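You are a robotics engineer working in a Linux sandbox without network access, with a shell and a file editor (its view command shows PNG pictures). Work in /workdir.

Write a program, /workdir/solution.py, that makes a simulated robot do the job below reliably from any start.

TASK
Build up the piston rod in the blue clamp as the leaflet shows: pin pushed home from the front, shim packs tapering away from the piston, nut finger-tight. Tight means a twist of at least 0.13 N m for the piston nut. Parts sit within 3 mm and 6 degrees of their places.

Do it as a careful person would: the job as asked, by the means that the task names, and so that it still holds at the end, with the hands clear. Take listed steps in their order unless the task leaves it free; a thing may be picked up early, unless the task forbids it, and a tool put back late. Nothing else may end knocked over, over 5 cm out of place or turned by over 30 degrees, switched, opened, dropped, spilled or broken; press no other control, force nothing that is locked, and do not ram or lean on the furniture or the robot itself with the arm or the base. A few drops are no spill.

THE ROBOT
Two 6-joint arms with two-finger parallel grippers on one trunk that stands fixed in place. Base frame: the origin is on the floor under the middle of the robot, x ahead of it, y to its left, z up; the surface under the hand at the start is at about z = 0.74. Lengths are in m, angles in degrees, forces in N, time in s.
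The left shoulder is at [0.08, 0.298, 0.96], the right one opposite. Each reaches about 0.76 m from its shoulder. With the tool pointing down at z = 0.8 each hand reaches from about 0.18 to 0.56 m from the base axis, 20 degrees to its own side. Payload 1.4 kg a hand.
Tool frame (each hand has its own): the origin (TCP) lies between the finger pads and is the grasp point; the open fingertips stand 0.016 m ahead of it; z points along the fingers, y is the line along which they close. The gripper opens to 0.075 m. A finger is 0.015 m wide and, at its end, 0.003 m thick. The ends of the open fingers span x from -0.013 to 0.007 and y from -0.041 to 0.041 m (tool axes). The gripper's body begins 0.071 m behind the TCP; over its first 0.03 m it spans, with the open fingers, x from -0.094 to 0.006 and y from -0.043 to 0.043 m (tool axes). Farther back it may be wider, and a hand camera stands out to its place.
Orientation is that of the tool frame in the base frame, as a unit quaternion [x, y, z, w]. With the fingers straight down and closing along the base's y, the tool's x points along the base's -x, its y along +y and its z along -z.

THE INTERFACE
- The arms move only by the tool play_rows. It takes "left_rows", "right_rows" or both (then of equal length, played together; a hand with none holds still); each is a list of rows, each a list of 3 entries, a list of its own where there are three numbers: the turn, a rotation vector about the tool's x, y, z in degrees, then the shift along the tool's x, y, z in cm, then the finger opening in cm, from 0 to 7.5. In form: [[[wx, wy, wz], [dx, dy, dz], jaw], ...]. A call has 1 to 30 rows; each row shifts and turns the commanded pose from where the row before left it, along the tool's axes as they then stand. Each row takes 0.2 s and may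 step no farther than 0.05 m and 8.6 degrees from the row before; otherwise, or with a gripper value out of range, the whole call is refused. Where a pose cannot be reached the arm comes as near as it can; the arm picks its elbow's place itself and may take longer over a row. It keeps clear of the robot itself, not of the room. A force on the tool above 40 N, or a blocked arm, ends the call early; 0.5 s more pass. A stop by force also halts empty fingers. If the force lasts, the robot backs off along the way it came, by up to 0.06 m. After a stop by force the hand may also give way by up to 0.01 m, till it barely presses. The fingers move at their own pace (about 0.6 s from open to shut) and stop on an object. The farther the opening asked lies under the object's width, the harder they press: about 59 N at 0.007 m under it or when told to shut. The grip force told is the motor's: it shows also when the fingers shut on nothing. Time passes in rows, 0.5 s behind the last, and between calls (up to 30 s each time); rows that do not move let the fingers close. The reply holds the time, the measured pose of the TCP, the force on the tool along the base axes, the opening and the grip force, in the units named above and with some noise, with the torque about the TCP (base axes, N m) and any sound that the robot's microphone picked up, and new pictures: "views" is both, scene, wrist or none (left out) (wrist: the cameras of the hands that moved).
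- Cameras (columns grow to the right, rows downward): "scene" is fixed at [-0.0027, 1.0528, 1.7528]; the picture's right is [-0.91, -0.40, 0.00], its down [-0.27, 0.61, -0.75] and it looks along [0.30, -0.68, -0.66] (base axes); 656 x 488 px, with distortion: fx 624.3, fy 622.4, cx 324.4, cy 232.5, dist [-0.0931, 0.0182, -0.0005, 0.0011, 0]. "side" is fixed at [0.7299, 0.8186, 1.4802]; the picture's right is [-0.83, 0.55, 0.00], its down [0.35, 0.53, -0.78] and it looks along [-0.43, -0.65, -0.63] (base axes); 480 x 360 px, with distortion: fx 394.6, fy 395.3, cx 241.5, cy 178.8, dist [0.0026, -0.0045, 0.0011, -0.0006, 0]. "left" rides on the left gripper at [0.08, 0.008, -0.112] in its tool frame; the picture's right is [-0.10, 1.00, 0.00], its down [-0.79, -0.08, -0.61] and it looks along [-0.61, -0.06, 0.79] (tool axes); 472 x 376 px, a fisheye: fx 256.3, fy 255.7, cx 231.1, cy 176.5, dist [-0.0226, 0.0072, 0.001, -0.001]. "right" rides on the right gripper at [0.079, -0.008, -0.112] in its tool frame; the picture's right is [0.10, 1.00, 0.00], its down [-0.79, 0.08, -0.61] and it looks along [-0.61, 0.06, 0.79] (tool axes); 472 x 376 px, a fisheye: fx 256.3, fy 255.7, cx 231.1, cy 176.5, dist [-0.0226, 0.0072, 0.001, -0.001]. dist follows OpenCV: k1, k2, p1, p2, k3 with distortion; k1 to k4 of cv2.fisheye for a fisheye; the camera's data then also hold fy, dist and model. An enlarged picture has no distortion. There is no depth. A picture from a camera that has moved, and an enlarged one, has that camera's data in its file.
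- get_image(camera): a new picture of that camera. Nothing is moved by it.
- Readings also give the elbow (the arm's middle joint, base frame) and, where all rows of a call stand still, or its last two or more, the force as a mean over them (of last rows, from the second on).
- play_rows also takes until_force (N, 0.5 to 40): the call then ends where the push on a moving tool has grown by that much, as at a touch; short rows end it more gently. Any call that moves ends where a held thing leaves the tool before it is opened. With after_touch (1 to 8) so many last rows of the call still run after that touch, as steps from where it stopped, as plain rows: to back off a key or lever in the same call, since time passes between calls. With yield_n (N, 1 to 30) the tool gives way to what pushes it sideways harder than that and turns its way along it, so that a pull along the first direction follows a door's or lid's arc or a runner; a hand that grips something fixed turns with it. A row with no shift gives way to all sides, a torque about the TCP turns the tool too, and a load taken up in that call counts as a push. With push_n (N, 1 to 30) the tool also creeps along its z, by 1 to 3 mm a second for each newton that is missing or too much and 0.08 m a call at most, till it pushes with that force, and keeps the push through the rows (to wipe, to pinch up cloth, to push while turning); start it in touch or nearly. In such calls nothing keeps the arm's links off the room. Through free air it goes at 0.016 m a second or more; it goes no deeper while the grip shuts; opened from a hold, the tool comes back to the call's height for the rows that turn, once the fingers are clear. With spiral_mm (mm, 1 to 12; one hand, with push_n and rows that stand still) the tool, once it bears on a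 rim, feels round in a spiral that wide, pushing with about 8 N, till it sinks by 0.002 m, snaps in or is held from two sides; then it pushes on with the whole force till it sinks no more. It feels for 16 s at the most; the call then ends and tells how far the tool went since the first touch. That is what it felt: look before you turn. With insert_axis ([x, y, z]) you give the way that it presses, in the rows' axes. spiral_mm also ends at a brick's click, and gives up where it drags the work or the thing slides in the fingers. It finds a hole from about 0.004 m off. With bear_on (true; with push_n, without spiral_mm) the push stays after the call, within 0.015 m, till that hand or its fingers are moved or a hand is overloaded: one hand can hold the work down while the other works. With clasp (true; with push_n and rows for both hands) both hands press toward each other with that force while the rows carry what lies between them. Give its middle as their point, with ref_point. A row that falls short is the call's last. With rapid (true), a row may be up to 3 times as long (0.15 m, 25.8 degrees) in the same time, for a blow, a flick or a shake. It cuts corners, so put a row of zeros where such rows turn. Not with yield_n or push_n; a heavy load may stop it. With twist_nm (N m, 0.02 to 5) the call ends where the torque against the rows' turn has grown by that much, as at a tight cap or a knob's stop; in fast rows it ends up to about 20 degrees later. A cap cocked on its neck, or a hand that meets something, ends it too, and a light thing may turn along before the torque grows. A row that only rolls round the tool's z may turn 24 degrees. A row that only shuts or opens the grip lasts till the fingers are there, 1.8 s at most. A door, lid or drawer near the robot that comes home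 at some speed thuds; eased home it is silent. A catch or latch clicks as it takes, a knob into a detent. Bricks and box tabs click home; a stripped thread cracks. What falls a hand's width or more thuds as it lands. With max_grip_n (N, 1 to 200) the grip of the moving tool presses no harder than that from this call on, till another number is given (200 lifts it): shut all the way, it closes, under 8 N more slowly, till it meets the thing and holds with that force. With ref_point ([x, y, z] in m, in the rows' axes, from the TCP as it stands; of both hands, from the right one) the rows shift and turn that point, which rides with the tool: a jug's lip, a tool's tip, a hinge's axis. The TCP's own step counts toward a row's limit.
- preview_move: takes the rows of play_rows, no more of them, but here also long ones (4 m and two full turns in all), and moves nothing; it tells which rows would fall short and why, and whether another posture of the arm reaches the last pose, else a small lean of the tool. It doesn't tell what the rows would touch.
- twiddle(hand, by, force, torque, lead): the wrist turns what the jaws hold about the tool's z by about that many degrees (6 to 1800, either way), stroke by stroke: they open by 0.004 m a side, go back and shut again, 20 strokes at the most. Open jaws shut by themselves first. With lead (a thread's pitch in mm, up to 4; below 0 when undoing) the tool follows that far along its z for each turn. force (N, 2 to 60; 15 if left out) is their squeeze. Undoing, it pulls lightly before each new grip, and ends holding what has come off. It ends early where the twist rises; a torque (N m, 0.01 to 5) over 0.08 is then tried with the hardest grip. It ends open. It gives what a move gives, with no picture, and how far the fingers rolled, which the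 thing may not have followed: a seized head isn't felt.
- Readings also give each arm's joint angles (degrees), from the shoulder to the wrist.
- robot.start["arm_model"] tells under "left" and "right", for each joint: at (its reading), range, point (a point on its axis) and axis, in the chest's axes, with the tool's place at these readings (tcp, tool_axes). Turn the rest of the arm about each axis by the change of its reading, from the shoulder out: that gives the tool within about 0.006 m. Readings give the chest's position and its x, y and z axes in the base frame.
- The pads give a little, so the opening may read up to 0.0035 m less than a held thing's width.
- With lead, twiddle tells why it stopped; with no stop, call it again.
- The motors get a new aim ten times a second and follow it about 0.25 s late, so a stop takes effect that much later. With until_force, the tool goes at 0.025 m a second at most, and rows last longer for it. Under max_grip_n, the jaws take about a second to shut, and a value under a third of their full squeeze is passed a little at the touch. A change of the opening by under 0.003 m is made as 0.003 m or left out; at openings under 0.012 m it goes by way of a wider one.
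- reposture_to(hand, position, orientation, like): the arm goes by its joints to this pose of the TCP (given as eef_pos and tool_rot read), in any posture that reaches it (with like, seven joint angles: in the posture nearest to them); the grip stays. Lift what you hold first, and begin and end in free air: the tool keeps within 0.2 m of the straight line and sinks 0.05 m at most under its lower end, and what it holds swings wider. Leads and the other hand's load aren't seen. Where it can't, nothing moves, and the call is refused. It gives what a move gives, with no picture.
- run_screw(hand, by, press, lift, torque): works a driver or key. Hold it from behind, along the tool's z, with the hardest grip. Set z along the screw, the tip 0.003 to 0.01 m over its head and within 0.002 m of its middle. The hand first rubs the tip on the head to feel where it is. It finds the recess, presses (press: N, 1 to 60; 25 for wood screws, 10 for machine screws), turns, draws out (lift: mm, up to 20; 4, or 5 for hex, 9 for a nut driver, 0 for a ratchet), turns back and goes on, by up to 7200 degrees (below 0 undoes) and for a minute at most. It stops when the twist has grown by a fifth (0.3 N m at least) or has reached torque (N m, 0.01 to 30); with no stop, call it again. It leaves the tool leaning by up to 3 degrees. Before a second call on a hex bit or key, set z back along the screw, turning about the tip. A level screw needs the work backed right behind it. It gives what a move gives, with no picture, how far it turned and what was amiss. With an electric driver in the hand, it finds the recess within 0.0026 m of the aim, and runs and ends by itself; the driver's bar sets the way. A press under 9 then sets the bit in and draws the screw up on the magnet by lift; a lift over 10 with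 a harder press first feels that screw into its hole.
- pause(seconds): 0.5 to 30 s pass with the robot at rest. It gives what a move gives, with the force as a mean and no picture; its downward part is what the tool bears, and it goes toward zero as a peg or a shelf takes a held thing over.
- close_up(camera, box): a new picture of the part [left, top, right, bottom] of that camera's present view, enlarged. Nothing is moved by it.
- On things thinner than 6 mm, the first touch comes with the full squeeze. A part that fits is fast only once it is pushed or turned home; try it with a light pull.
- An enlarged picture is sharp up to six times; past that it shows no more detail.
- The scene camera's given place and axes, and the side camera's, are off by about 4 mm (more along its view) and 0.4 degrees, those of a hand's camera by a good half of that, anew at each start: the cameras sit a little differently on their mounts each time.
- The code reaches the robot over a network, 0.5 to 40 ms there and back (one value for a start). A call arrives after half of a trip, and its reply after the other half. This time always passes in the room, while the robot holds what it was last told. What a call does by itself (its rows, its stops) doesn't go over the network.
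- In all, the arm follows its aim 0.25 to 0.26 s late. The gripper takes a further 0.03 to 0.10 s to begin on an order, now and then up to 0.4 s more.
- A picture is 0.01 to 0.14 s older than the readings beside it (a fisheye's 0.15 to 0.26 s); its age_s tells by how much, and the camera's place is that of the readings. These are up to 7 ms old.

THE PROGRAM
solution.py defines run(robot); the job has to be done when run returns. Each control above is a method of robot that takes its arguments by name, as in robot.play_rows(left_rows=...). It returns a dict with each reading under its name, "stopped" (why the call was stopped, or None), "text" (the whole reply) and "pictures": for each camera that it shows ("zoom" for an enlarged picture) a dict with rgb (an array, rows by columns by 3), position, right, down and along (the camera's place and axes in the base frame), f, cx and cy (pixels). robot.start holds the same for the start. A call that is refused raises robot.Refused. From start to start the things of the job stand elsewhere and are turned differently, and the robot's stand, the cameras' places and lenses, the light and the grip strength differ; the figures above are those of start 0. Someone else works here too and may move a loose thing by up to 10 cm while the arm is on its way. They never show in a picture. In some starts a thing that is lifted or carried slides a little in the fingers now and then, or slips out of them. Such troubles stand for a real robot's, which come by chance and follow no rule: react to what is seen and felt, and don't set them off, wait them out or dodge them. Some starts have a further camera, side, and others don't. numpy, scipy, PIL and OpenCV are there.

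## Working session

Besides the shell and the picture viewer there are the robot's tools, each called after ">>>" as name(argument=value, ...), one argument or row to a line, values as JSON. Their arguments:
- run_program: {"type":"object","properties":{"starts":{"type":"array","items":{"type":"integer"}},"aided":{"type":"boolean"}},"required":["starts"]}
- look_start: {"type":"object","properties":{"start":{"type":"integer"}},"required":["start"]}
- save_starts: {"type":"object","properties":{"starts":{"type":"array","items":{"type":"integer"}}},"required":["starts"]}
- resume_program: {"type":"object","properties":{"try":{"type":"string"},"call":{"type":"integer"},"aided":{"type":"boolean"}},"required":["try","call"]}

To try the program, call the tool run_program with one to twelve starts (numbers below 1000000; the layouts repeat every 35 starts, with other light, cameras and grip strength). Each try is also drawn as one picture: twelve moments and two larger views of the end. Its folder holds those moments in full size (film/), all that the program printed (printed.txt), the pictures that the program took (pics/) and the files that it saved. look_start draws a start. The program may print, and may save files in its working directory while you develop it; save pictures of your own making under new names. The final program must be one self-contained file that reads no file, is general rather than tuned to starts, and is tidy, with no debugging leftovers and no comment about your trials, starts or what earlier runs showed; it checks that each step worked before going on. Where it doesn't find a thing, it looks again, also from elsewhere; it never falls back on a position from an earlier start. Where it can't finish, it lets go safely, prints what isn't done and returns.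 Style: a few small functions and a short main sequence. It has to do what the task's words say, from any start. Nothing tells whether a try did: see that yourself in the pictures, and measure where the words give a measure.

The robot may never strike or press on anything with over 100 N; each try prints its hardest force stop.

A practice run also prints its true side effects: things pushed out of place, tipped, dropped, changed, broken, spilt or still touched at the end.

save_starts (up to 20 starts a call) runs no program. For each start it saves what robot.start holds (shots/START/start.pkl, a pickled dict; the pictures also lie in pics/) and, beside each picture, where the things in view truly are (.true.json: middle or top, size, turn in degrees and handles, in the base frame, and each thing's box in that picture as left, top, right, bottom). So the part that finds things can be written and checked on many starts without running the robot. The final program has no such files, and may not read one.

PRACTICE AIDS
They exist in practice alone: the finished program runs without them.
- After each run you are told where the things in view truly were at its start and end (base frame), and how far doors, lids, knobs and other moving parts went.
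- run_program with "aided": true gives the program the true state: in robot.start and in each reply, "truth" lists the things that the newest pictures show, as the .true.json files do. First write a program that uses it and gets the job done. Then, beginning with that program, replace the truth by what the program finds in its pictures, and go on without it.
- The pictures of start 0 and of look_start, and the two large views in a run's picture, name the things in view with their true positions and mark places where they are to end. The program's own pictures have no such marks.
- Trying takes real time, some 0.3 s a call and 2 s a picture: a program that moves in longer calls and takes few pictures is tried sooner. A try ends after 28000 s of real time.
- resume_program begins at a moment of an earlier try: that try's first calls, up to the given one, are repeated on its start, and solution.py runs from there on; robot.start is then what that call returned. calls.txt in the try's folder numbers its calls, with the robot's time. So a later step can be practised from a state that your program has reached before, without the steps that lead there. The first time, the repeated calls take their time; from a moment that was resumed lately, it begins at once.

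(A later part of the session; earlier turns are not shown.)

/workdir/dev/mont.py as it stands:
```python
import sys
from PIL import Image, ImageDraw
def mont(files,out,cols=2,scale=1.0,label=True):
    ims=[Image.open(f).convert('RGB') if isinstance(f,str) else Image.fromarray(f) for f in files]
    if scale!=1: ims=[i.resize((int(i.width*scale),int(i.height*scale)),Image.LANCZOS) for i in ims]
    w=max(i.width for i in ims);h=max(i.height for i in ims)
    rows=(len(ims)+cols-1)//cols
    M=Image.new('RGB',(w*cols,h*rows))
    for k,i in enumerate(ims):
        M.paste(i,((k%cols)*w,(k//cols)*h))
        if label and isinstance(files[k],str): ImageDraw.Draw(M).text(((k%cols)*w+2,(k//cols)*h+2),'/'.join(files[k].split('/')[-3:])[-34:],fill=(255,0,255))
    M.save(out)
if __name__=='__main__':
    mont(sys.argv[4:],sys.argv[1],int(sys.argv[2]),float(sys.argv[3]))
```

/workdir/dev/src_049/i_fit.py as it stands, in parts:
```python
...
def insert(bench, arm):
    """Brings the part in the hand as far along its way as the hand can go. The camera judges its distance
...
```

```bash
cd /workdir && grep -n '^def \|^class \|^    def ' solution.py | head -250 && tail -120 solution.py
```

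```text
20:class Trouble(Exception):
24:def best_first(rows):
31:def unit(v):
35:def turn(vector):
40:def turn_of(R):
46:def bearing(v):
50:def angle_gap(a, b):
54:def elevation(v):
58:def level(p, z):
62:class Pose:
65:    def __init__(self, p=(0, 0, 0), R=np.eye(3)):
68:    def __call__(self, points):
71:    def __matmul__(self, other):
74:    def __add__(self, shift):
78:    def inv(self):
82:def attitude(heading, lean, bank=0):
94:def joints_for(root, tool):
111:def chain(root, q):
128:def camera_pose(picture):
133:class View:
136:    def __init__(self, picture, pose=None):
141:    def project(self, points):
152:    def on_plane(self, pixel, z):
157:    def hide(self, corners):
163:    def inside(self, pixels):
166:    def colours(self, points):
170:def sample(image, pixels):
178:def line(a, b, n=10):
183:def circle(centre, radius, n=32, axes=(EX, EY)):
189:def polygon(corners, z, n=10):
193:def oblong(a, b):
197:def prism(corners, low, high, eye, n=10):
207:def turned(*profile, sides=48):
212:def puck(diameter, low, high, bevel=0.6, sides=48):
217:def silhouette(pieces, eye, step=0.0008):
221:    def flat(points):
238:def near_arcs(rims, eye):
244:def wire(path, radius, eye):
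254:def unhidden(outline, eye, corner, opposite):
261:def traced(view, shape, pose):
271:def rarity(normals):
277:def contrast(view, pixels, normals):
281:def slants(image, blur):
288:def search(view, shape, poses, reach):
306:def fit(view, shape, pose, spread, reach=5.0, prior=None):
332:def locate(view, shape, guess, spread, angles=(0,), axis=UP):
346:def blob(mask):
353:def is_blue(rgb):
358:def unlikeness(rgb, colour):
371:def clamp_shape(eye):
379:def see_clamp(view, guess):
394:def fingers_shape(width):
407:def eye_shape(eye, length=0.055):
417:def stand_shape(eye):
424:def tip_shape(covered):
429:    def shape(eye):
435:def pin_shape(eye):
446:def hand_at(point, heading, lean):
452:def lattice(low, high, step=0.011):
457:def sheet(low, high, step):
471:class Solid:
474:    def __init__(self, pose, top, radius=0.0, half=(0, 0)):
477:    def distance(self, points):
489:def reachable(q, spare=0, elbow=BENT):
493:def between(a, b, step):
499:class Arm:
502:    def __init__(self, robot, name, side):
511:    def note(self, reply):
522:    def load(self):
527:    def joints(self):
531:    def tool(self):
534:    def pose_at(self, q):
537:    def posture(self, tool):
540:    def as_read(self, tool):
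543:    def clearance(self, q, solids, jaw=None, load=None):
555:    def play(self, poses, **options):
566:    def follow(self, path):
579:    def shift(self, way, spin=np.zeros(3), pace=0.01, **options):
584:    def move(self, goal, **options):
590:    def settle(self, goal, within):
602:    def glide(self, goal, step):
610:    def bracing(self, axis):
617:    def stir(self, axis, radius):
623:    def slide(self, goal, axis, lead, stirs=(), press=0.0):
642:    def back_off(self):
645:    def swing(self, centre, lean, heading, step=20, **options):
651:    def grip(self, jaw, force=200):
655:    def release(self, jaw):
659:    def ascent(self, q, height, radius):
670:    def departures(self, q):
676:    def route(self, goal, solids):
694:    def travel(self, goal, solids):
699:    def park(self, solids):
704:    def look(self, point, half, behind=False):
720:def find_fingertips(arm):
729:def viewpoints(arm, target, banks=(0,)):
740:def varied(postures, count):
748:def calibrate(arms, sightings, clamp):
752:    def unpack(x):
757:    def misfit(x):
767:def rough_clamp(pictures):
775:def measure_arms(arms, clamp):
799:class Part:
808:    def __init__(self, name, diameter, height, bore, colour, rest=TABLE, squeeze=25,
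821:    def shape(self, eye):
824:    def resting(self, eye):
827:    def fitted(self, eye):
831:    def squeezed(self, width):
836:    def off_colour(self, view, pose):
839:    def corners(self, pose=None):
842:    def laid(self, spot, R):
846:    def righted(self, pose):
851:    def span(self):
855:    def erect(self):
859:    def ready(self):
864:    def thin(self):
869:    def hold(self):
874:    def headings(self, outward):
880:    def awkwardness(self, axis, outward):
887:    def stages(self, tool, held):
894:    def solid(self):
899:    def stand(self):
904:class Spring(Part):
911:    def shape(self, eye):
915:    def hold(self):
920:class Nut(Part):
924:    def __init__(self):
928:    def shape(self, eye):
936:    def headings(self, outward):
939:    def stages(self, tool, held):
943:class Rod(Part):
948:    def __init__(self):
955:    def leans(self):
958:    def resting(self, eye):
961:    def fitted(self, eye):
965:    def off_colour(self, view, pose):
968:    def awkwardness(self, axis, outward):
971:    def stages(self, tool, held):
974:    def stand(self):
978:class Pin(Part):
984:    def __init__(self):
991:    def ready(self):
994:    def fitted(self, eye):
998:    def awkwardness(self, axis, outward):
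1001:    def stages(self, tool, held):
1004:    def stand(self):
1010:def shims(name, diameter, colour):
1015:def rings():
1041:def stacked(parts):
1057:def leaflet_solids(foot):
1063:def overhead(view, z):
1070:def peaks(score, least):
1074:def likely_spots(view, part):
1092:def sightings_of(views, part, possible):
1104:def find_parts(views, parts, possible):
1117:def find_leaflet(views, clamp):
1132:def odd_spots(view, earlier, part):
1146:def crossing(views, points):
1153:def tumbled(part, spot, eye, tilt, spin, headings):
1163:def confirmed(views, view, part, pose, share):
1175:def recognise(views, part, spot, eye, reach):
1193:class Bench:
1196:    def __init__(self, robot):
1204:    def plate(self):
1207:    def surroundings(self, but=None):
1214:    def solids(self, but=None):
1217:    def nearest_first(self, point):
1220:    def travel(self, arm, goal):
1226:    def park(self):
1230:    def tiles(self, shift):
1249:    def close_looks(self, point, half):
1265:    def suspects(self, part, views):
1274:    def seek(self, part, views):
1289:    def track_down(self, part, views):
1297:    def identify(self, views):
1318:    def survey(self):
1335:    def pegs(self):
1338:    def note_stands(self):
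1346:    def free_spot(self, arms, part):
1355:    def neighbours(self, part):
1360:    def mark(self, arm, part, count=1):
1367:    def landmark(self, arm, part):
1380:    def note_fitted(self, part):
1397:def opening(part):
1401:def merit(arm, tools, solids, jaw, least=0.005, elbow=BENT):
1411:def obstacles(bench, part):
1418:def grips(bench, arm, part, lean, **limits):
1426:def plan_fit(bench, part):
1447:def moves(bench, part, arm, fitter):
1459:def plan_move(bench, part):
1475:def toppled(part, pose):
1483:def sight(bench, arm, part, doubt):
1498:def pinch(bench, arm, part, over_part):
1519:def draw_out(arm):
1530:def lift(arm, part):
1538:def take(bench, arm, part, tool):
1540:    def over_part():
1565:def set_down(bench, arm, pose, stirs=()):
1578:def plan_drag(bench, part):
1596:def drag(bench, part):
1615:def relocate(bench, part):
1627:def fetch(bench, part):
1641:def look_in_hand(arm):
1643:    def beside_pads(eye):
1665:def let_go(bench):
1677:def enter(arm, mouth, way):
1688:def line_up(bench, arm):
1698:def insert(bench, arm):
1712:def shortfall(bench, arm, part, expected=(0,), least=0.55):
1722:def inspect(bench, part, **options):
1734:def push_pin(bench, gap):
1751:def pin_goes_home(bench):
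1761:def is_fitted(bench, part):
1767:def hover_rod(bench, arm, tool):
1779:def fit_part(bench, part):
1791:def install(bench, part):
1813:def plan_strokes(bench):
1824:class Spanner:
1827:    def __init__(self, bench):
1831:    def approach(self, first):
1846:    def run_down(self):
1865:    def twist(self):
1869:    def tighten(self):
1883:    def let_go(self):
1888:def screw_nut_down(bench):
1899:def build(bench):
1910:def run(robot):
                part.astray |= attempt > 1 and part is not bench.pin
                bench.survey()
            if fit_part(bench, part) if part.pose else is_fitted(bench, part):
                return bench.note_fitted(part)
            why = "it does not sit right" if part.pose else "it was not found"
        except Trouble as trouble:
            why = trouble
    raise Trouble("%s: %s" % (part.name, why))


# --------------------------------------------------------------------- nut

PITCH, WIDE, SNUG = 0.00125, 0.036, 0.014
TIGHT, FIRM = 0.27, 0.38  # N m as read, which includes the joints' friction


def plan_strokes(bench):
    """The arm that can best swing round the rod's tip: it, its lean, and the middle and the sweep of its strokes."""
    for sweep, spare, lean, arm, aside in itertools.product(
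            (120, 60), (10, 6, 3), (45, 50, 55, 60), bench.arms, (0, -4, 4)):
        tip = bench.mark(arm, bench.nut).p
        middle = bearing(tip - arm.root) + aside
        if all(reachable(arm.posture(hand_at(tip, middle + sweep * side, lean)), spare) for side in (-0.5, 0, 0.5)):
            return arm, lean, middle, sweep
    raise Trouble("the nut is out of reach")


class Spanner:
    """Turns the nut on the rod by strokes of a leaning hand about the rod's axis."""

    def __init__(self, bench):
        self.bench, self.nut = bench, bench.nut
        self.arm, self.lean, self.middle, self.sweep = plan_strokes(bench)

    def approach(self, first):
        """Looks at the nut and sets the open fingers at its flats, heading at first or up to 60 degrees on.
        Gives the point between them and how far the nut stands above its seat."""
        arm, nut = self.arm, self.nut
        seat, arm.jaw = self.bench.mark(arm, nut) @ nut.seat, WIDE
        self.bench.travel(arm, hand_at(seat(UP * 0.038), first - 30, self.lean))
        view = arm.look(seat(UP * 0.008), 0.026, True)
        pose, share = locate(view, nut.shape, seat + UP * 0.003, [1, 1, 8, 0.003, 0.003, 0.003], nut.all_spins)
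        if share < 0.45:
            raise Trouble("the nut is not seen on the rod")
        centre, heading = pose.p + UP * 0.0102, first - (first - bearing(pose.R[:, 0]) - 30) % 60
        arm.settle(hand_at(centre + UP * 0.012, heading, self.lean), 0.003)
        arm.settle(hand_at(centre, heading, self.lean), 0.0008)
        return centre, pose.p[2] - seat.p[2]

    def run_down(self):
        """Spins the nut on with a light grip till it resists."""
        arm, first, last = self.arm, self.middle + self.sweep / 2, self.middle - self.sweep / 2
        centre, height = self.approach(first)
        trim, lowest = arm.aim.p - arm.read.p, centre[2] - max(height, 0)
        for _ in range(int(2500 / self.sweep)):
            centre[2] = max(centre[2] - PITCH * self.sweep / 360, lowest)
            arm.jaw = SNUG
            stopped = arm.swing(centre + trim, self.lean, last, 15, twist_nm=0.12)
            if stopped or arm.width > self.nut.width + 0.0006:
                break
            arm.jaw = WIDE
            arm.swing(centre + trim, self.lean, first)
            miss = centre - arm.tool(GRASP)
            trim += 0.6 * miss
            if norm(miss) > 0.0025:
                arm.settle(hand_at(centre, first, self.lean), 0.0012)
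        self.let_go()

    def twist(self):
        arm = self.arm
        return (arm.torque - np.cross(arm.tool.R @ GRASP, arm.force))[2]

    def tighten(self):
        """Turns the nut in small steps with a hard grip. Tells whether it is tight on its seat."""
        arm, twist = self.arm, 0
        centre, height = self.approach(self.middle + 45)
        arm.grip(0)
        trim, heading = arm.aim.p - arm.read.p, bearing(arm.tool.R[:, 2])
        end = max(heading - 50, self.middle - 50)
        while heading > end and twist < FIRM and abs(arm.width - self.nut.width) < 0.0018:
            heading -= 4 if twist < 0.1 else 2
            arm.swing(centre + trim, self.lean, heading)
            twist = max(twist, self.twist())
        self.let_go()
        return twist >= TIGHT and height < 0.004

    def let_go(self):
        self.arm.grip(WIDE)
        self.arm.shift(UP * 0.028)


def screw_nut_down(bench):
    spanner = Spanner(bench)
    for _ in range(4):
        spanner.run_down()
        if spanner.tighten():
            return
    raise Trouble("the nut is not tight")


# -------------------------------------------------------------------- main

def build(bench):
    bench.arms[1].park([UNKNOWN])
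    bench.clamp = measure_arms(bench.arms, bench.clamp)
    bench.survey()
    for part in list(bench.loose):
        install(bench, part)
    screw_nut_down(bench)
    if not pin_goes_home(bench):
        raise Trouble("the pin is not home")


def run(robot):
    bench = Bench(robot)
    for step in (build, let_go, Bench.park):
        try:
            step(bench)
        except Exception as trouble:
            print("Not done:", trouble, "| still loose:", ", ".join(part.name for part in bench.loose) or "nothing")
```

```bash
cd /workdir && mkdir -p tmp && python3 - <<'E'
import glob,os,sys
sys.path.insert(0,'dev')
from mont import mont
S=[91,92,93,94,95,96,97,98,100,101,102,103]
fs=[]
for s in S:
    z=sorted(glob.glob(f'runs/049_start{s}/pics/*_zoom.png'),key=lambda f:int(os.path.basename(f).split('_')[0]))
    print(s,len(z),[os.path.basename(f) for f in z[-5:]], os.path.getsize(f'runs/049_start{s}/printed.txt'))
    fs.append(z[-3])
mont(fs,'tmp/a.jpg',4,0.75)
mont([sorted(glob.glob(f'runs/049_start{s}/film/11_*.png'))[0] for s in S],'tmp/b.jpg',4,0.7)
from PIL import Image
print(Image.open('tmp/a.jpg').size,Image.open('tmp/b.jpg').size,Image.open('runs/049_start91/film.png').size)
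E
```

```text
91 197 ['1203_zoom.png', '1208_zoom.png', '1295_zoom.png', '1312_zoom.png', '1314_zoom.png'] 0
92 213 ['1141_zoom.png', '1145_zoom.png', '1190_zoom.png', '1206_zoom.png', '1208_zoom.png'] 0
93 176 ['1071_zoom.png', '1076_zoom.png', '1128_zoom.png', '1152_zoom.png', '1154_zoom.png'] 0
94 176 ['1090_zoom.png', '1094_zoom.png', '1141_zoom.png', '1163_zoom.png', '1165_zoom.png'] 0
95 192 ['1089_zoom.png', '1093_zoom.png', '1140_zoom.png', '1156_zoom.png', '1158_zoom.png'] 0
96 176 ['1149_zoom.png', '1153_zoom.png', '1215_zoom.png', '1231_zoom.png', '1233_zoom.png'] 0
97 214 ['1220_zoom.png', '1224_zoom.png', '1278_zoom.png', '1302_zoom.png', '1304_zoom.png'] 0
98 176 ['1019_zoom.png', '1023_zoom.png', '1071_zoom.png', '1094_zoom.png', '1096_zoom.png'] 0
100 186 ['1200_zoom.png', '1222_zoom.png', '1224_zoom.png', '1240_zoom.png', '1242_zoom.png'] 0
101 309 ['1575_zoom.png', '1579_zoom.png', '1631_zoom.png', '1648_zoom.png', '1650_zoom.png'] 0
102 194 ['1179_zoom.png', '1205_zoom.png', '1207_zoom.png', '1226_zoom.png', '1228_zoom.png'] 0
103 196 ['1178_zoom.png', '1182_zoom.png', '1230_zoom.png', '1254_zoom.png', '1256_zoom.png'] 0
(1416, 1062) (1792, 840) (1280, 1000)
```

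View /workdir/tmp/a.jpg

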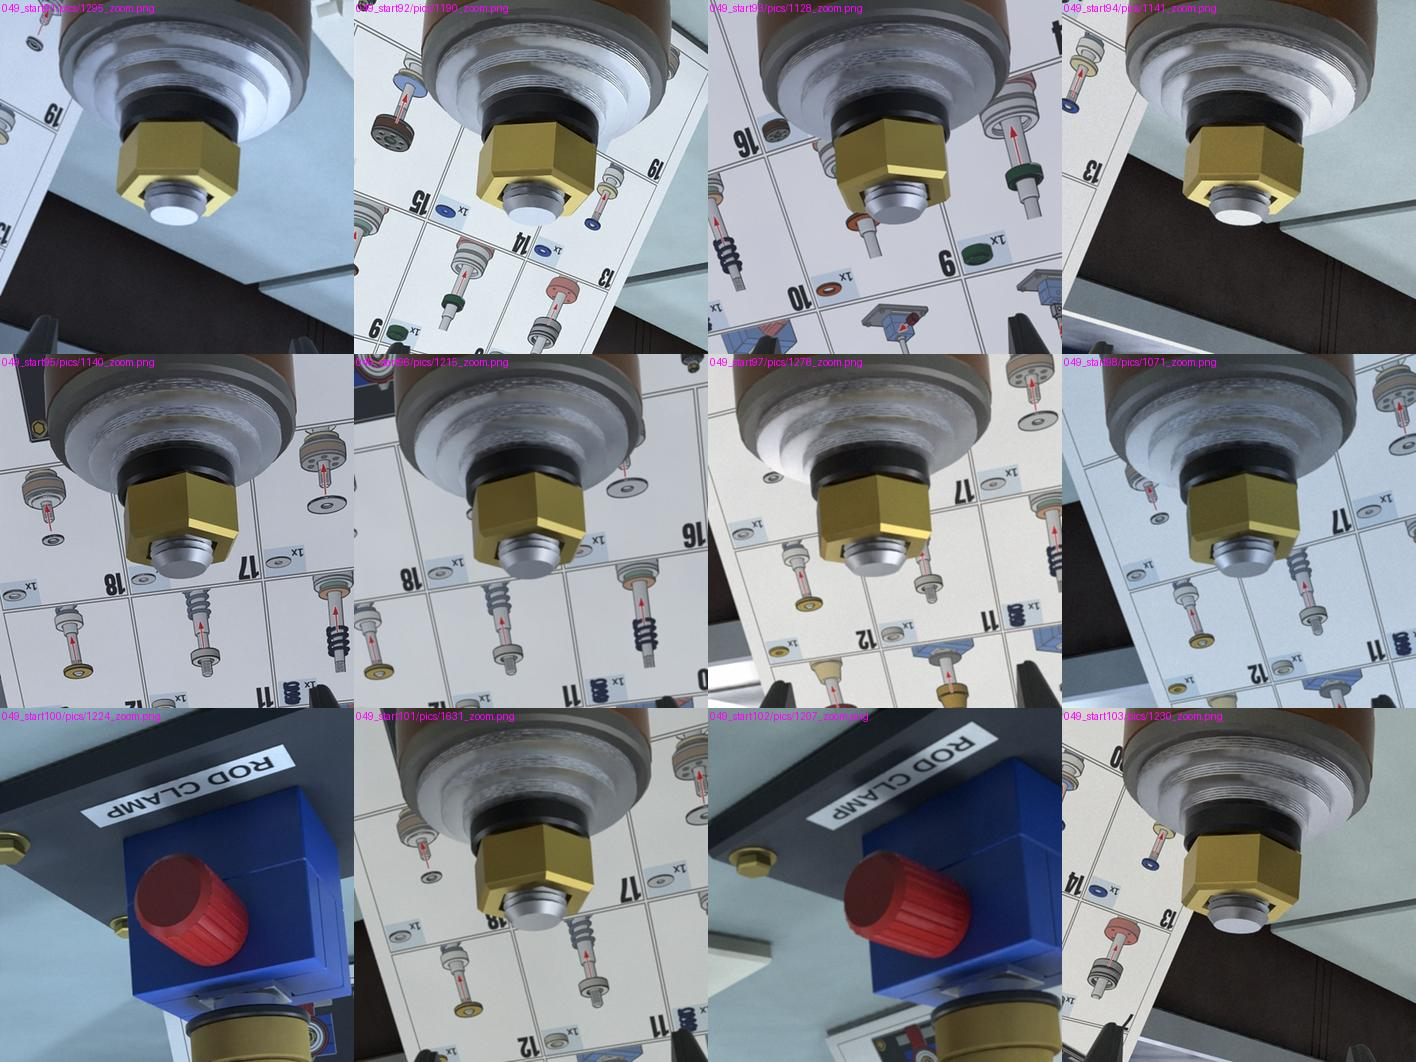

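```bash
cd /workdir && python3 - <<'E'
import glob,os,sys
sys.path.insert(0,'dev')
from mont import mont
fs=[]
for s in (100,102):
    z=sorted(glob.glob(f'runs/049_start{s}/pics/*_zoom.png'),key=lambda f:int(os.path.basename(f).split('_')[0]))
    fs+= [z[-5],z[-3],z[-1]]
mont(fs,'tmp/c.jpg',3,0.9)
E
```

```text
(no output)
```

View /workdir/tmp/c.jpg

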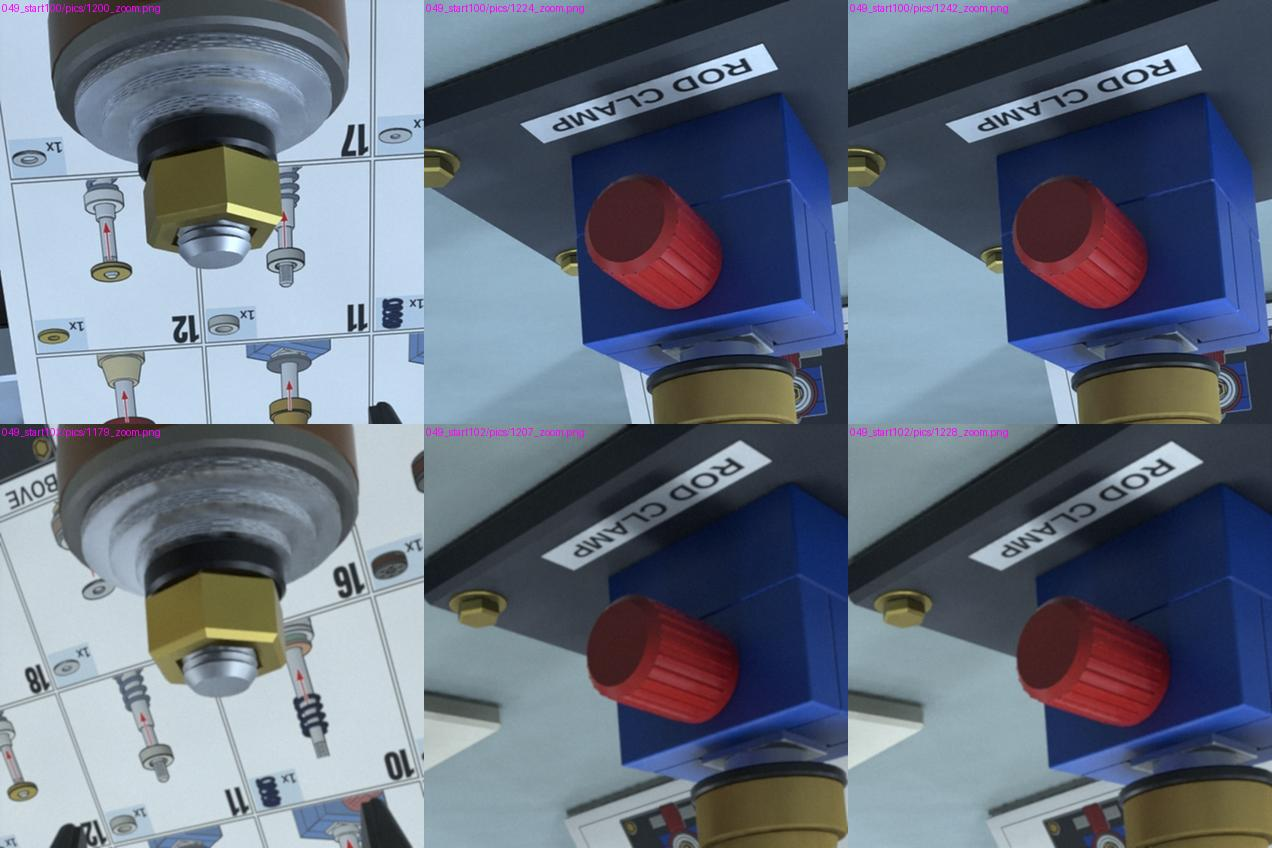

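View /workdir/tmp/b.jpg

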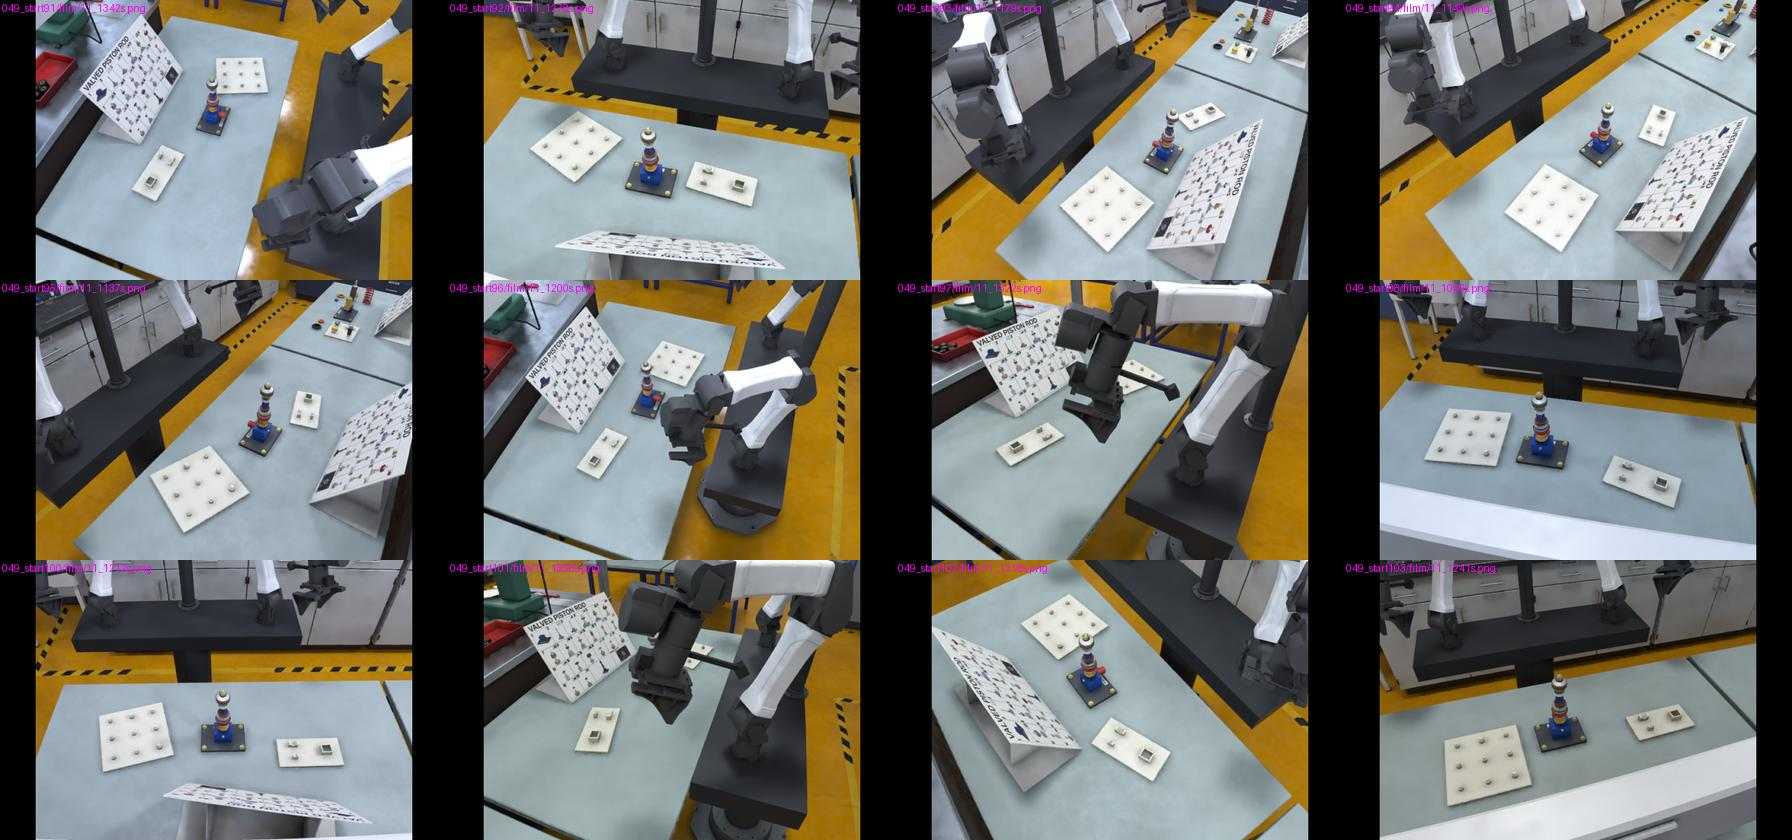

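```bash
cd /workdir && sed -n 1395,1800p solution.py; head -30 runs/049_start101/calls.txt
```

```text
def opening(part):
    return min(OPEN, 2 * part.radius + (0.012 if part.astray else 0.018))


def merit(arm, tools, solids, jaw, least=0.005, elbow=BENT):
    """How well the hand can stand in all these poses: the room it has, less for a twisted wrist or a stretched arm."""
    postures = [arm.posture(tool) for tool in tools]
    if not all(reachable(q, 2.5, elbow) for q in postures):
        return -np.inf
    room = min(arm.clearance(q, solids, jaw, SIGHT) for q in postures)
    strain = 1.5e-4 * abs(postures[0][4:]).max() + 6e-4 * max(BENT - postures[0][2], 0)
    return max(min(room, 0.02) + 0.02 - strain, 1e-4) if room > least else -np.inf


def obstacles(bench, part):
    """The solids round a part, without the one that it lies on."""
    hold = part.hold
    return [solid for solid in bench.solids(part)
            if solid.top > hold[2] + 0.012 or solid.distance(level(hold, 0)[None]) > -0.002]


def grips(bench, arm, part, lean, **limits):
    """The hand's poses for taking a part at a lean, with their merits."""
    hold, solids = part.hold, obstacles(bench, part)
    tools = [hand_at(hold, heading, lean) for heading in part.headings(bearing(hold - arm.root))]
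    rated = [(merit(arm, [tool, tool + UP * 0.04], solids, opening(part), **limits), tool) for tool in tools]
    return [pair for pair in rated if pair[0] > 0 and not (part.thin and lean < 0)]


def plan_fit(bench, part):
    """The arm, and its poses for taking a part and for holding it at the start of its way in; or None."""
    best, around, stops = (0, None), bench.surroundings(part), [part.way * -0.02, part.way * min(part.depth, 0.09)]
    for (rank, lean), arm in itertools.product(enumerate(part.leans if part.ready else ()), bench.arms):
        if best[0] > 0.08 - 0.003 * rank:
            break
        goal, takes = bench.mark(arm, part) @ part.home + part.way * -part.depth, grips(bench, arm, part, lean)
        if part.on_rod:
            target = goal.p + UP * (part.hold - part.pose.p)[2]
            pairs = [(take, hand_at(target, bearing(target - arm.root) + aside, lean))
                     for take in sorted(takes, key=lambda take: take[0])[-1:] for aside in range(-60, 61, 15)]
        else:
            pairs = [(take, goal @ Pose(R=turn(UP * spin)) @ part.pose.inv @ take[1])
                     for take in takes for spin in part.symmetries]
        for (ease, take), put in pairs:
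            score = ease + merit(arm, [put + way for way in stops], around, opening(part), 0.002) - 0.003 * rank
            if score > best[0] and elevation(put.R[:, 0]) < 0:
                best = score, (arm, take, put)
    return best[1]


def moves(bench, part, arm, fitter):
    """How an arm can set a part down for the arm that is to fit it: rows of score, arm and its two poses."""
    spot = bench.free_spot([arm, fitter], part)
    outward, axis, solids = bearing(spot - fitter.root), part.pose.R @ part.axis, bench.solids(part)
    height = part.radius if part.sided and elevation(axis) < -60 else 0.012
    puts = [hand_at(spot + UP * height, heading, lean) for heading in range(-180, 180, 15) for lean in LEANS]
    puts = [(merit(arm, [put, put + UP * 0.04], solids, opening(part)), put) for put in puts]
    takes = [take for lean in LEANS for take in grips(bench, arm, part, lean, least=-0.002, elbow=STRETCHED)]
    return [(1000 * (a + b) - part.awkwardness(put.R @ take.R.T @ axis, outward), arm, take, Pose(spot, put.R))
            for a, take in takes for b, put in puts if b > 0]


def plan_move(bench, part):
    """The arm, and its poses for taking a part and for setting it down where it is easier to fit; or None."""
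    outcomes, plans, pose = {}, [], part.pose
    choice = [move for arms in itertools.product(bench.arms, repeat=2) for move in moves(bench, part, *arms)]
    for _, arm, take, put in best_first(choice):
        outcomes.setdefault((*put.p, *np.round(2 * put.R @ take.R.T @ pose.R @ part.axis)), (arm, take, put))
    for arm, take, put in list(outcomes.values())[:14]:
        landing = part.laid(put.p, put.R @ take.R.T @ pose.R)
        plans.append((arm, take, landing @ pose.inv @ take))
        part.pose = toppled(part, landing)
        fits, part.pose = plan_fit(bench, part), pose
        if fits:
            return plans[-1]
    return plans[0] if plans else None


def toppled(part, pose):
    """How a part comes to rest on the table when it is let go in a pose."""
    axis = pose.R @ part.axis
    rise = 90 * np.sign(axis[2]) * (abs(elevation(axis)) > bearing((part.width, part.height)))
    R = turn(unit(np.cross(axis, UP) + 1e-9) * (rise - elevation(axis))) @ pose.R
    return part.righted(part.laid(level(pose(part.middle), TABLE), R))


def sight(bench, arm, part, doubt):
    """Looks whether a part lies where it is thought to, and notes its exact pose."""
    view = arm.look(part.pose(part.middle), max(part.radius, 0.02) + 3 * doubt + 0.003)
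    for other in bench.loose:
        way = other.pose(other.bulk) - part.pose(part.bulk) if other.pose else UP
        if norm(way) < 0.05 and way @ (view.pose.p - part.pose.p) > 0:
            view.hide(other.corners())
    spread = [5, 5, 8] + [doubt] * 3 if part.astray else [0.7, 0.7, 8, doubt, doubt, min(doubt, 0.003)]
    pose, share = locate(view, part.resting, part.pose, spread, part.spins)
    seen = share - 0.04 * part.off_colour(view, pose) > 0.5
    if seen:
        part.pose = pose
    return seen


def pinch(bench, arm, part, over_part):
    """Lowers the open fingers round a part and shuts them. Tells whether they hold it.
    If something stops the hand on its way down, the fingertips' places are avoided from then on."""
    for trim, doubt in zip(UP * [[0], [-0.002], [0.002]], (0.0012, 0.004, 0.004)):
        arm.settle(over_part() + trim, 0.001)
        sight(bench, arm, part, doubt)
        if not arm.settle(over_part() + trim, 0.0007):
            tips = arm.tool([[0.002, side * arm.width / 2, 0.016] for side in (1, -1)])
            bench.snags += [Solid(Pose(tip), tip[2], 0.005) for tip in tips]
            return False
        if part.thin:
            arm.slide(over_part() + UP * -0.014, -UP, 0.010, press=0.007)
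        arm.grip(0, part.squeeze)
        give = 0.007 if part.squeeze <= SOFT else 0.00155 if part.thin else 0.003
        if part.width - give < arm.width < 2 * part.radius + 0.001:
            return True
        arm.grip(opening(part))
        arm.shift(arm.read.p - arm.aim.p)
    return False


def draw_out(arm):
    """Lifts the rod till its foot is seen to be clear of its socket, since it may slide in the fingers."""
    for _ in range(4):
        look_in_hand(arm)
        short = arm.part.pose.p[2] + 0.03 - (arm.tool @ arm.held).p[2]
        if short < 0:
            return
        arm.glide(arm.tool + UP * (short + 0.008), 0.005)
    raise Trouble("it does not come out of its socket")


def lift(arm, part):
    """Notes how a part that was just gripped sits in the hand, and lifts it off what it rests on."""
    held = arm.tool.inv @ part.pose
    arm.part, arm.held, part.placed = part, held + EY * -held(part.core)[1], False
    arm.glide(arm.tool + UP * part.sunk, 0.005)
    arm.shift(UP * 0.03)


def take(bench, arm, part, tool):
    """Takes a part and lifts it, with the hand leaning and heading about as in tool."""
    def over_part():
        turns = (part.headings(heading) - heading + 180) % 360 - 180
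        aside = min(turns, key=abs)
        R = turn(UP * aside * (abs(aside) < 35)) @ tool.R
        return Pose(part.hold - R @ GRASP - level(R[:, 2], 0) * SKID * part.thin, R)

    heading, arm.jaw = bearing(tool.R[:, 1]) - 90, opening(part)
    if len(part.spins) == 1 and part.ready:
        part.pose = part.pose @ Pose(R=turn(UP * (heading - bearing(part.pose.R[:, 0]))))
    standing = part is bench.rod and part.erect
    back = level(tool.R[:, 2], 0) * -0.035 if standing else UP * 0.04
    bench.travel(arm, tool + back)
    if not sight(bench, arm, part, 0.006):
        raise Trouble("it is no longer where it was")
    arm.settle(over_part() + back / 3, 0.002)
    if not pinch(bench, arm, part, over_part):
        part.astray = True
        arm.shift(arm.read.p - arm.aim.p + back)
        raise Trouble("the grip missed it")
    bench.blanks.append(part.pose(part.bulk))
    lift(arm, part)
    if standing:
        draw_out(arm)


def set_down(bench, arm, pose, stirs=()):
    """Lowers what is held to a pose, feeling round with the stirs if it catches, and lets go."""
    part, tool = arm.part, pose @ arm.held.inv
    bench.travel(arm, tool + UP * 0.04)
    arm.settle(tool + UP * (part.sunk + 0.004), 0.001)
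    arm.slide(tool + UP * -0.004, -UP, 0.004, stirs)
    arm.release(opening(part))
    if part is bench.rod:
        arm.back_off()
    else:
        arm.shift(UP * 0.04)


def plan_drag(bench, part):
    """The arm, its pose with a corner of the shut fingertips on top of a part, and the way to pull."""
    top, solids = level(part.pose(part.bulk), part.corners()[:, 2].max() + 0.003), obstacles(bench, part)
    tracks = [level(top, TABLE) + np.outer([0.4, 0.7, 1], turn(UP * heading) @ EX * 0.08)
              for heading in range(0, 360, 20)]
    ways = [level(track[2] - top, 0) for track in tracks if track[2, 0] > bench.clamp.p[0] - 0.19
            and all(solid.distance(track).min() > part.radius + 0.003 for solid in solids)]
    for beyond, lean, arm, roll, aside in itertools.product(
            (0.3, -0.6), (20, 35, 45, 50, 54, 58, 62, 67), bench.arms, (50, -50, 90, -90), (0, 40, -40)):
        R = attitude(bearing(top - arm.root) + aside, lean) @ turn(UP * roll)
        tool = Pose(top + unit(level(R[:, 2], 0)) * beyond * part.radius - R @ [0.004, 0, 0.016], R)
        if merit(arm, [tool, tool + UP * 0.04], solids, 0.001, 0.002, STRETCHED) > 0:
            for way in sorted(ways, key=lambda way: abs(norm((top + way - arm.root)[:2]) - 0.36))[:5]:
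                if merit(arm, [tool + way / 2, tool + way], solids, 0.001, 0.002, STRETCHED) > 0:
                    return arm, tool, way
    raise Trouble("it lies out of reach")


def drag(bench, part):
    """Draws a part elsewhere that cannot be taken where it lies."""
    arm, tool, way = plan_drag(bench, part)
    arm.jaw, before = 0, part.pose.p
    bench.travel(arm, tool + UP * 0.04)
    if not sight(bench, arm, part, 0.006):
        raise Trouble("it is no longer where it was")
    tool += part.pose.p - before
    arm.settle(tool + UP * 0.006, 0.0015)
    arm.slide(tool + UP * -0.01, -UP, 0.015, press=0.013)
    arm.shift(way, pace=0.006)
    arm.shift(UP * 0.05 - way / 3)
    before, part.astray = part.pose, True
    for share in (0.8, 0.4, 0):
        part.pose = before + way * share
        if sight(bench, arm, part, 0.009):
            break


def relocate(bench, part):
    """Sets a part down where it is easier to fit. Tells whether there was a way to do so."""
    plan = plan_move(bench, part)
    if plan:
        arm, tool, put = plan
        take(bench, arm, part, tool)
        landing = put @ arm.held
        set_down(bench, arm, part.laid(level(landing(part.middle), TABLE), landing.R))
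        part.pose, part.on_stand, part.astray = toppled(part, landing), False, True
    return bool(plan)


def fetch(bench, part):
    """Takes a part so that it can be fitted; where needed, it or a neighbour in the way is moved first.
    Gives the arm, and its pose at the start of the part's way in."""
    for _ in range(6):
        plan = plan_fit(bench, part)
        if plan:
            arm, tool, put = plan
            take(bench, arm, part, tool)
            return arm, put
        if not any(relocate(bench, other) for other in [part] + bench.neighbours(part)):
            drag(bench, part)
    raise Trouble("it could not be brought to hand")


def look_in_hand(arm):
    """Notes how the part sits in the hand now, since it may have slid; a long one may have slid far."""
    def beside_pads(eye):
        outline = part.squeezed(arm.width)(eye)
        x, y, z = (held(outline[:, :3]) - GRASP).T
        return outline[(abs(y) < arm.width / 2 - 0.0002) | (np.hypot(x, z) > 0.025)]

    part, found, aside = arm.part, [], 0.002 if arm.part.ringed else 0.004
    for held in [arm.held @ Pose(UP * -slid) for slid in np.arange(0, part.height / 3, 0.016)]:
        view = arm.look((arm.tool @ held)(part.middle), max(part.radius, 0.015, min(part.height, 0.044) / 2) + 0.008)
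        pose, share = locate(view, beside_pads, arm.tool @ held, [1.5, 1.5, 3, 0.0012, 0.0012, 0.0012])
        if share < 0.75:
            spread = [3, 3, 3, aside, aside, 0.004]
            wide = locate(view, beside_pads, arm.tool @ held, spread, range(-20, 21, 5), held.R[1])
            pose, share = wide if wide[1] > share + 0.12 else (pose, share)
        found.append((share, arm.tool.inv @ pose))
        if share > 0.6:
            break
    share, held = best_first(found)[0]
    if share < 0.4:
        raise Trouble("it sits askew in the fingers")
    arm.held = held


def let_go(bench):
    """Puts whatever is held back where it was taken from."""
    for arm in bench.arms:
        if arm.part:
            set_down(bench, arm, arm.part.pose, (0.003, 0.005) * arm.part.on_stand)


# ----------------------------------------------------------------- fitting

ATTEMPTS = 10


def enter(arm, mouth, way):
    """Moves what is held along a way that begins at an edge, feeling about if it catches there.
    mouth is the hand's pose at that edge. Tells whether it got to the end."""
    axis = unit(way)
    if not arm.settle(mouth + axis * -0.007, 0.001):
        return False
    arm.glide(mouth + axis * -0.0015, 0.003)
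    left = arm.slide(mouth + way, axis, 0.006 + 0.006 * abs(axis[0]), (0.003, 0.004, 0.0055))
    return left < 0.002 + 0.1 * norm(way)


def line_up(bench, arm):
    """Looks at the part in the hand and at where it goes. Gives the hand's pose for their first touch."""
    part = arm.part
    look_in_hand(arm)
    goal = bench.landmark(arm, part) @ part.home @ Pose(part.way * -part.depth)
    if part.on_rod:
        goal = Pose(goal.p, turn(UP * bearing((arm.tool @ arm.held).R[:, 0])))
    return goal @ arm.held.inv


def insert(bench, arm):
    """Brings the part in the hand as far along its way as the hand can go. The camera judges its distance
    least well, so the last tries are made nearer and farther."""
    part = arm.part
    way = bench.clamp.R @ part.way
    for farther in (0, 0, 0.005, -0.005):
        arm.settle(line_up(bench, arm) + way * -0.010, 0.0015)
        mouth = line_up(bench, arm) + unit(level(arm.tool.R[:, 2], 0)) * farther
        if all(enter(arm, mouth + way * start, way * (end - start)) for start, end in part.stages(mouth, arm.held)):
            return
        arm.glide(arm.tool + way * ((mouth.p - arm.tool.p) @ way - 0.015), 0.01)
    raise Trouble("it caught on its way in")


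def shortfall(bench, arm, part, expected=(0,), least=0.55):
    """How far a part is seen to stand short of its home; infinite if it is not seen there."""
    home = (bench.mark(arm, part) if part.on_rod else bench.landmark(arm, part)) @ part.home
    spread = [1, 1, 3, 0.002, 0.002, 0.002] if part.on_rod else [0.5] * 3 + list(0.0004 + 0.003 * abs(part.way))
    view = arm.look(home(part.middle - 0.03 * EX * part.way), 0.032 + 0.01 * part.way[0], True)
    pose, share = max((locate(view, part.fitted, home @ Pose(part.way * -gap), spread, part.spins) for gap in expected),
                      key=lambda found: found[1])
    return -home.inv(pose.p) @ part.way if share > least else np.inf


def inspect(bench, part, **options):
    """The same, seen from a better place."""
    point = (bench.mark(None, part) @ part.home)(part.middle - 0.03 * EX * part.way)
    for lean, arm, aside in itertools.product((45, 35, 55), bench.nearest_first(point), (0, 25, -25)):
        heading, arm.jaw = bearing(point - arm.root) + aside, OPEN
        tool = hand_at(point + turn(UP * heading) @ [-0.06, 0, 0.05], heading, lean)
        if merit(arm, [tool], bench.solids(), OPEN) > 0:
            bench.travel(arm, tool)
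            return shortfall(bench, arm, part, **options)
    return np.inf


def push_pin(bench, gap):
    """Pushes on the pin's knob with the tips of the shut fingers."""
    all_but_pin = bench.surroundings() + bench.stack[:1] + bench.stack[2:]
    for heading, lean, arm in itertools.product((0, 30, 50, 65), (40, 30), bench.nearest_first(bench.clamp.p)):
        home = bench.mark(arm, bench.pin) @ bench.pin.home
        axis, R = home.R[:, 0], home.R @ turn(EY * -15) @ attitude(-heading * arm.side, lean)
        end = Pose(home(EX * -KNOB) - R @ [-0.002, 0, 0.015], R)
        start = end + axis * -(gap + 0.01)
        if merit(arm, [start, start + UP * 0.03, end], all_but_pin, 0.001) > 0:
            arm.jaw = 0
            bench.travel(arm, start + UP * 0.03)
            arm.settle(start, 0.001)
            arm.slide(end + axis * 0.002, axis, 0.018)
            arm.shift(axis * -0.02 + UP * 0.03)
            return


def pin_goes_home(bench):
    """Pushes the pin if that is yet to be done, and while it is seen to stand out. Tells whether it is home."""
    for pushes in range(4):
        gap = inspect(bench, bench.pin, expected=np.arange(0, 0.04, 0.009))
        if gap > PIN_LENGTH or (gap < 0.0012 and (pushes or bench.pin not in bench.loose)):
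            break
        push_pin(bench, max(gap, 0))
    return gap < 0.0025


def is_fitted(bench, part):
    """Whether a part is seen at its home. A fainter sign will do if it was put there and is found nowhere else."""
    least = 0.48 if part.placed and not part.pose else 0.55
    return pin_goes_home(bench) if part is bench.pin else abs(inspect(bench, part, least=least)) < 0.005


def hover_rod(bench, arm, tool):
    """Brings the rod high over the clamp, with the hand about as in tool, and looks how it sits in the fingers.
    Gives the hand's pose with the rod's foot a little above the pocket."""
    rod, flip = bench.rod, Pose(R=turn(UP * 180))
    goal = bench.mark(arm, rod) @ rod.home + UP * (rod.depth + 0.02)
    if (tool @ arm.held).R[:, 0] @ goal.R[:, 0] < 0:
        arm.held, rod.pose = arm.held @ flip, rod.pose @ flip
    bench.travel(arm, goal @ arm.held.inv + UP * 0.045)
    look_in_hand(arm)
    return goal @ arm.held.inv


def fit_part(bench, part):
    """Takes a part to its place and lets go. Tells whether it is seen to sit there."""
    arm, put = fetch(bench, part)
    bench.travel(arm, hover_rod(bench, arm, put) if part is bench.rod else put + part.way * -0.016 + UP * 0.004)
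    insert(bench, arm)
    arm.release(opening(part))
    part.astray = part.placed = True
    seated = part is not bench.pin and abs(shortfall(bench, arm, part)) < 0.004
    arm.back_off()
    return seated or is_fitted(bench, part)


def install(bench, part):
    """Fits a part; where that fails, looks for it anew and starts over."""
    for attempt in range(ATTEMPTS):
        try:
            if attempt:
                let_go(bench)
                part.astray |= attempt > 1 and part is not bench.pin
                bench.survey()
            if fit_part(bench, part) if part.pose else is_fitted(bench, part):
                return bench.note_fitted(part)
1 1.8 s play_rows
2 3.0 s play_rows
3 4.0 s pause
4 4.0 s close_up
5 5.0 s pause
6 5.0 s close_up
7 7.9 s play_rows
8 8.9 s pause
9 8.9 s close_up
10 10.5 s play_rows
11 11.5 s pause
12 11.5 s close_up
13 13.2 s play_rows
14 14.2 s pause
15 14.2 s close_up
16 17.1 s play_rows
17 18.1 s pause
18 18.1 s close_up
19 22.4 s play_rows
20 23.4 s pause
21 23.4 s close_up
22 26.0 s play_rows
23 27.0 s pause
24 27.0 s close_up
25 29.0 s play_rows
26 30.0 s pause
27 30.0 s close_up
28 33.4 s play_rows
29 37.0 s play_rows
30 38.0 s pause
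```

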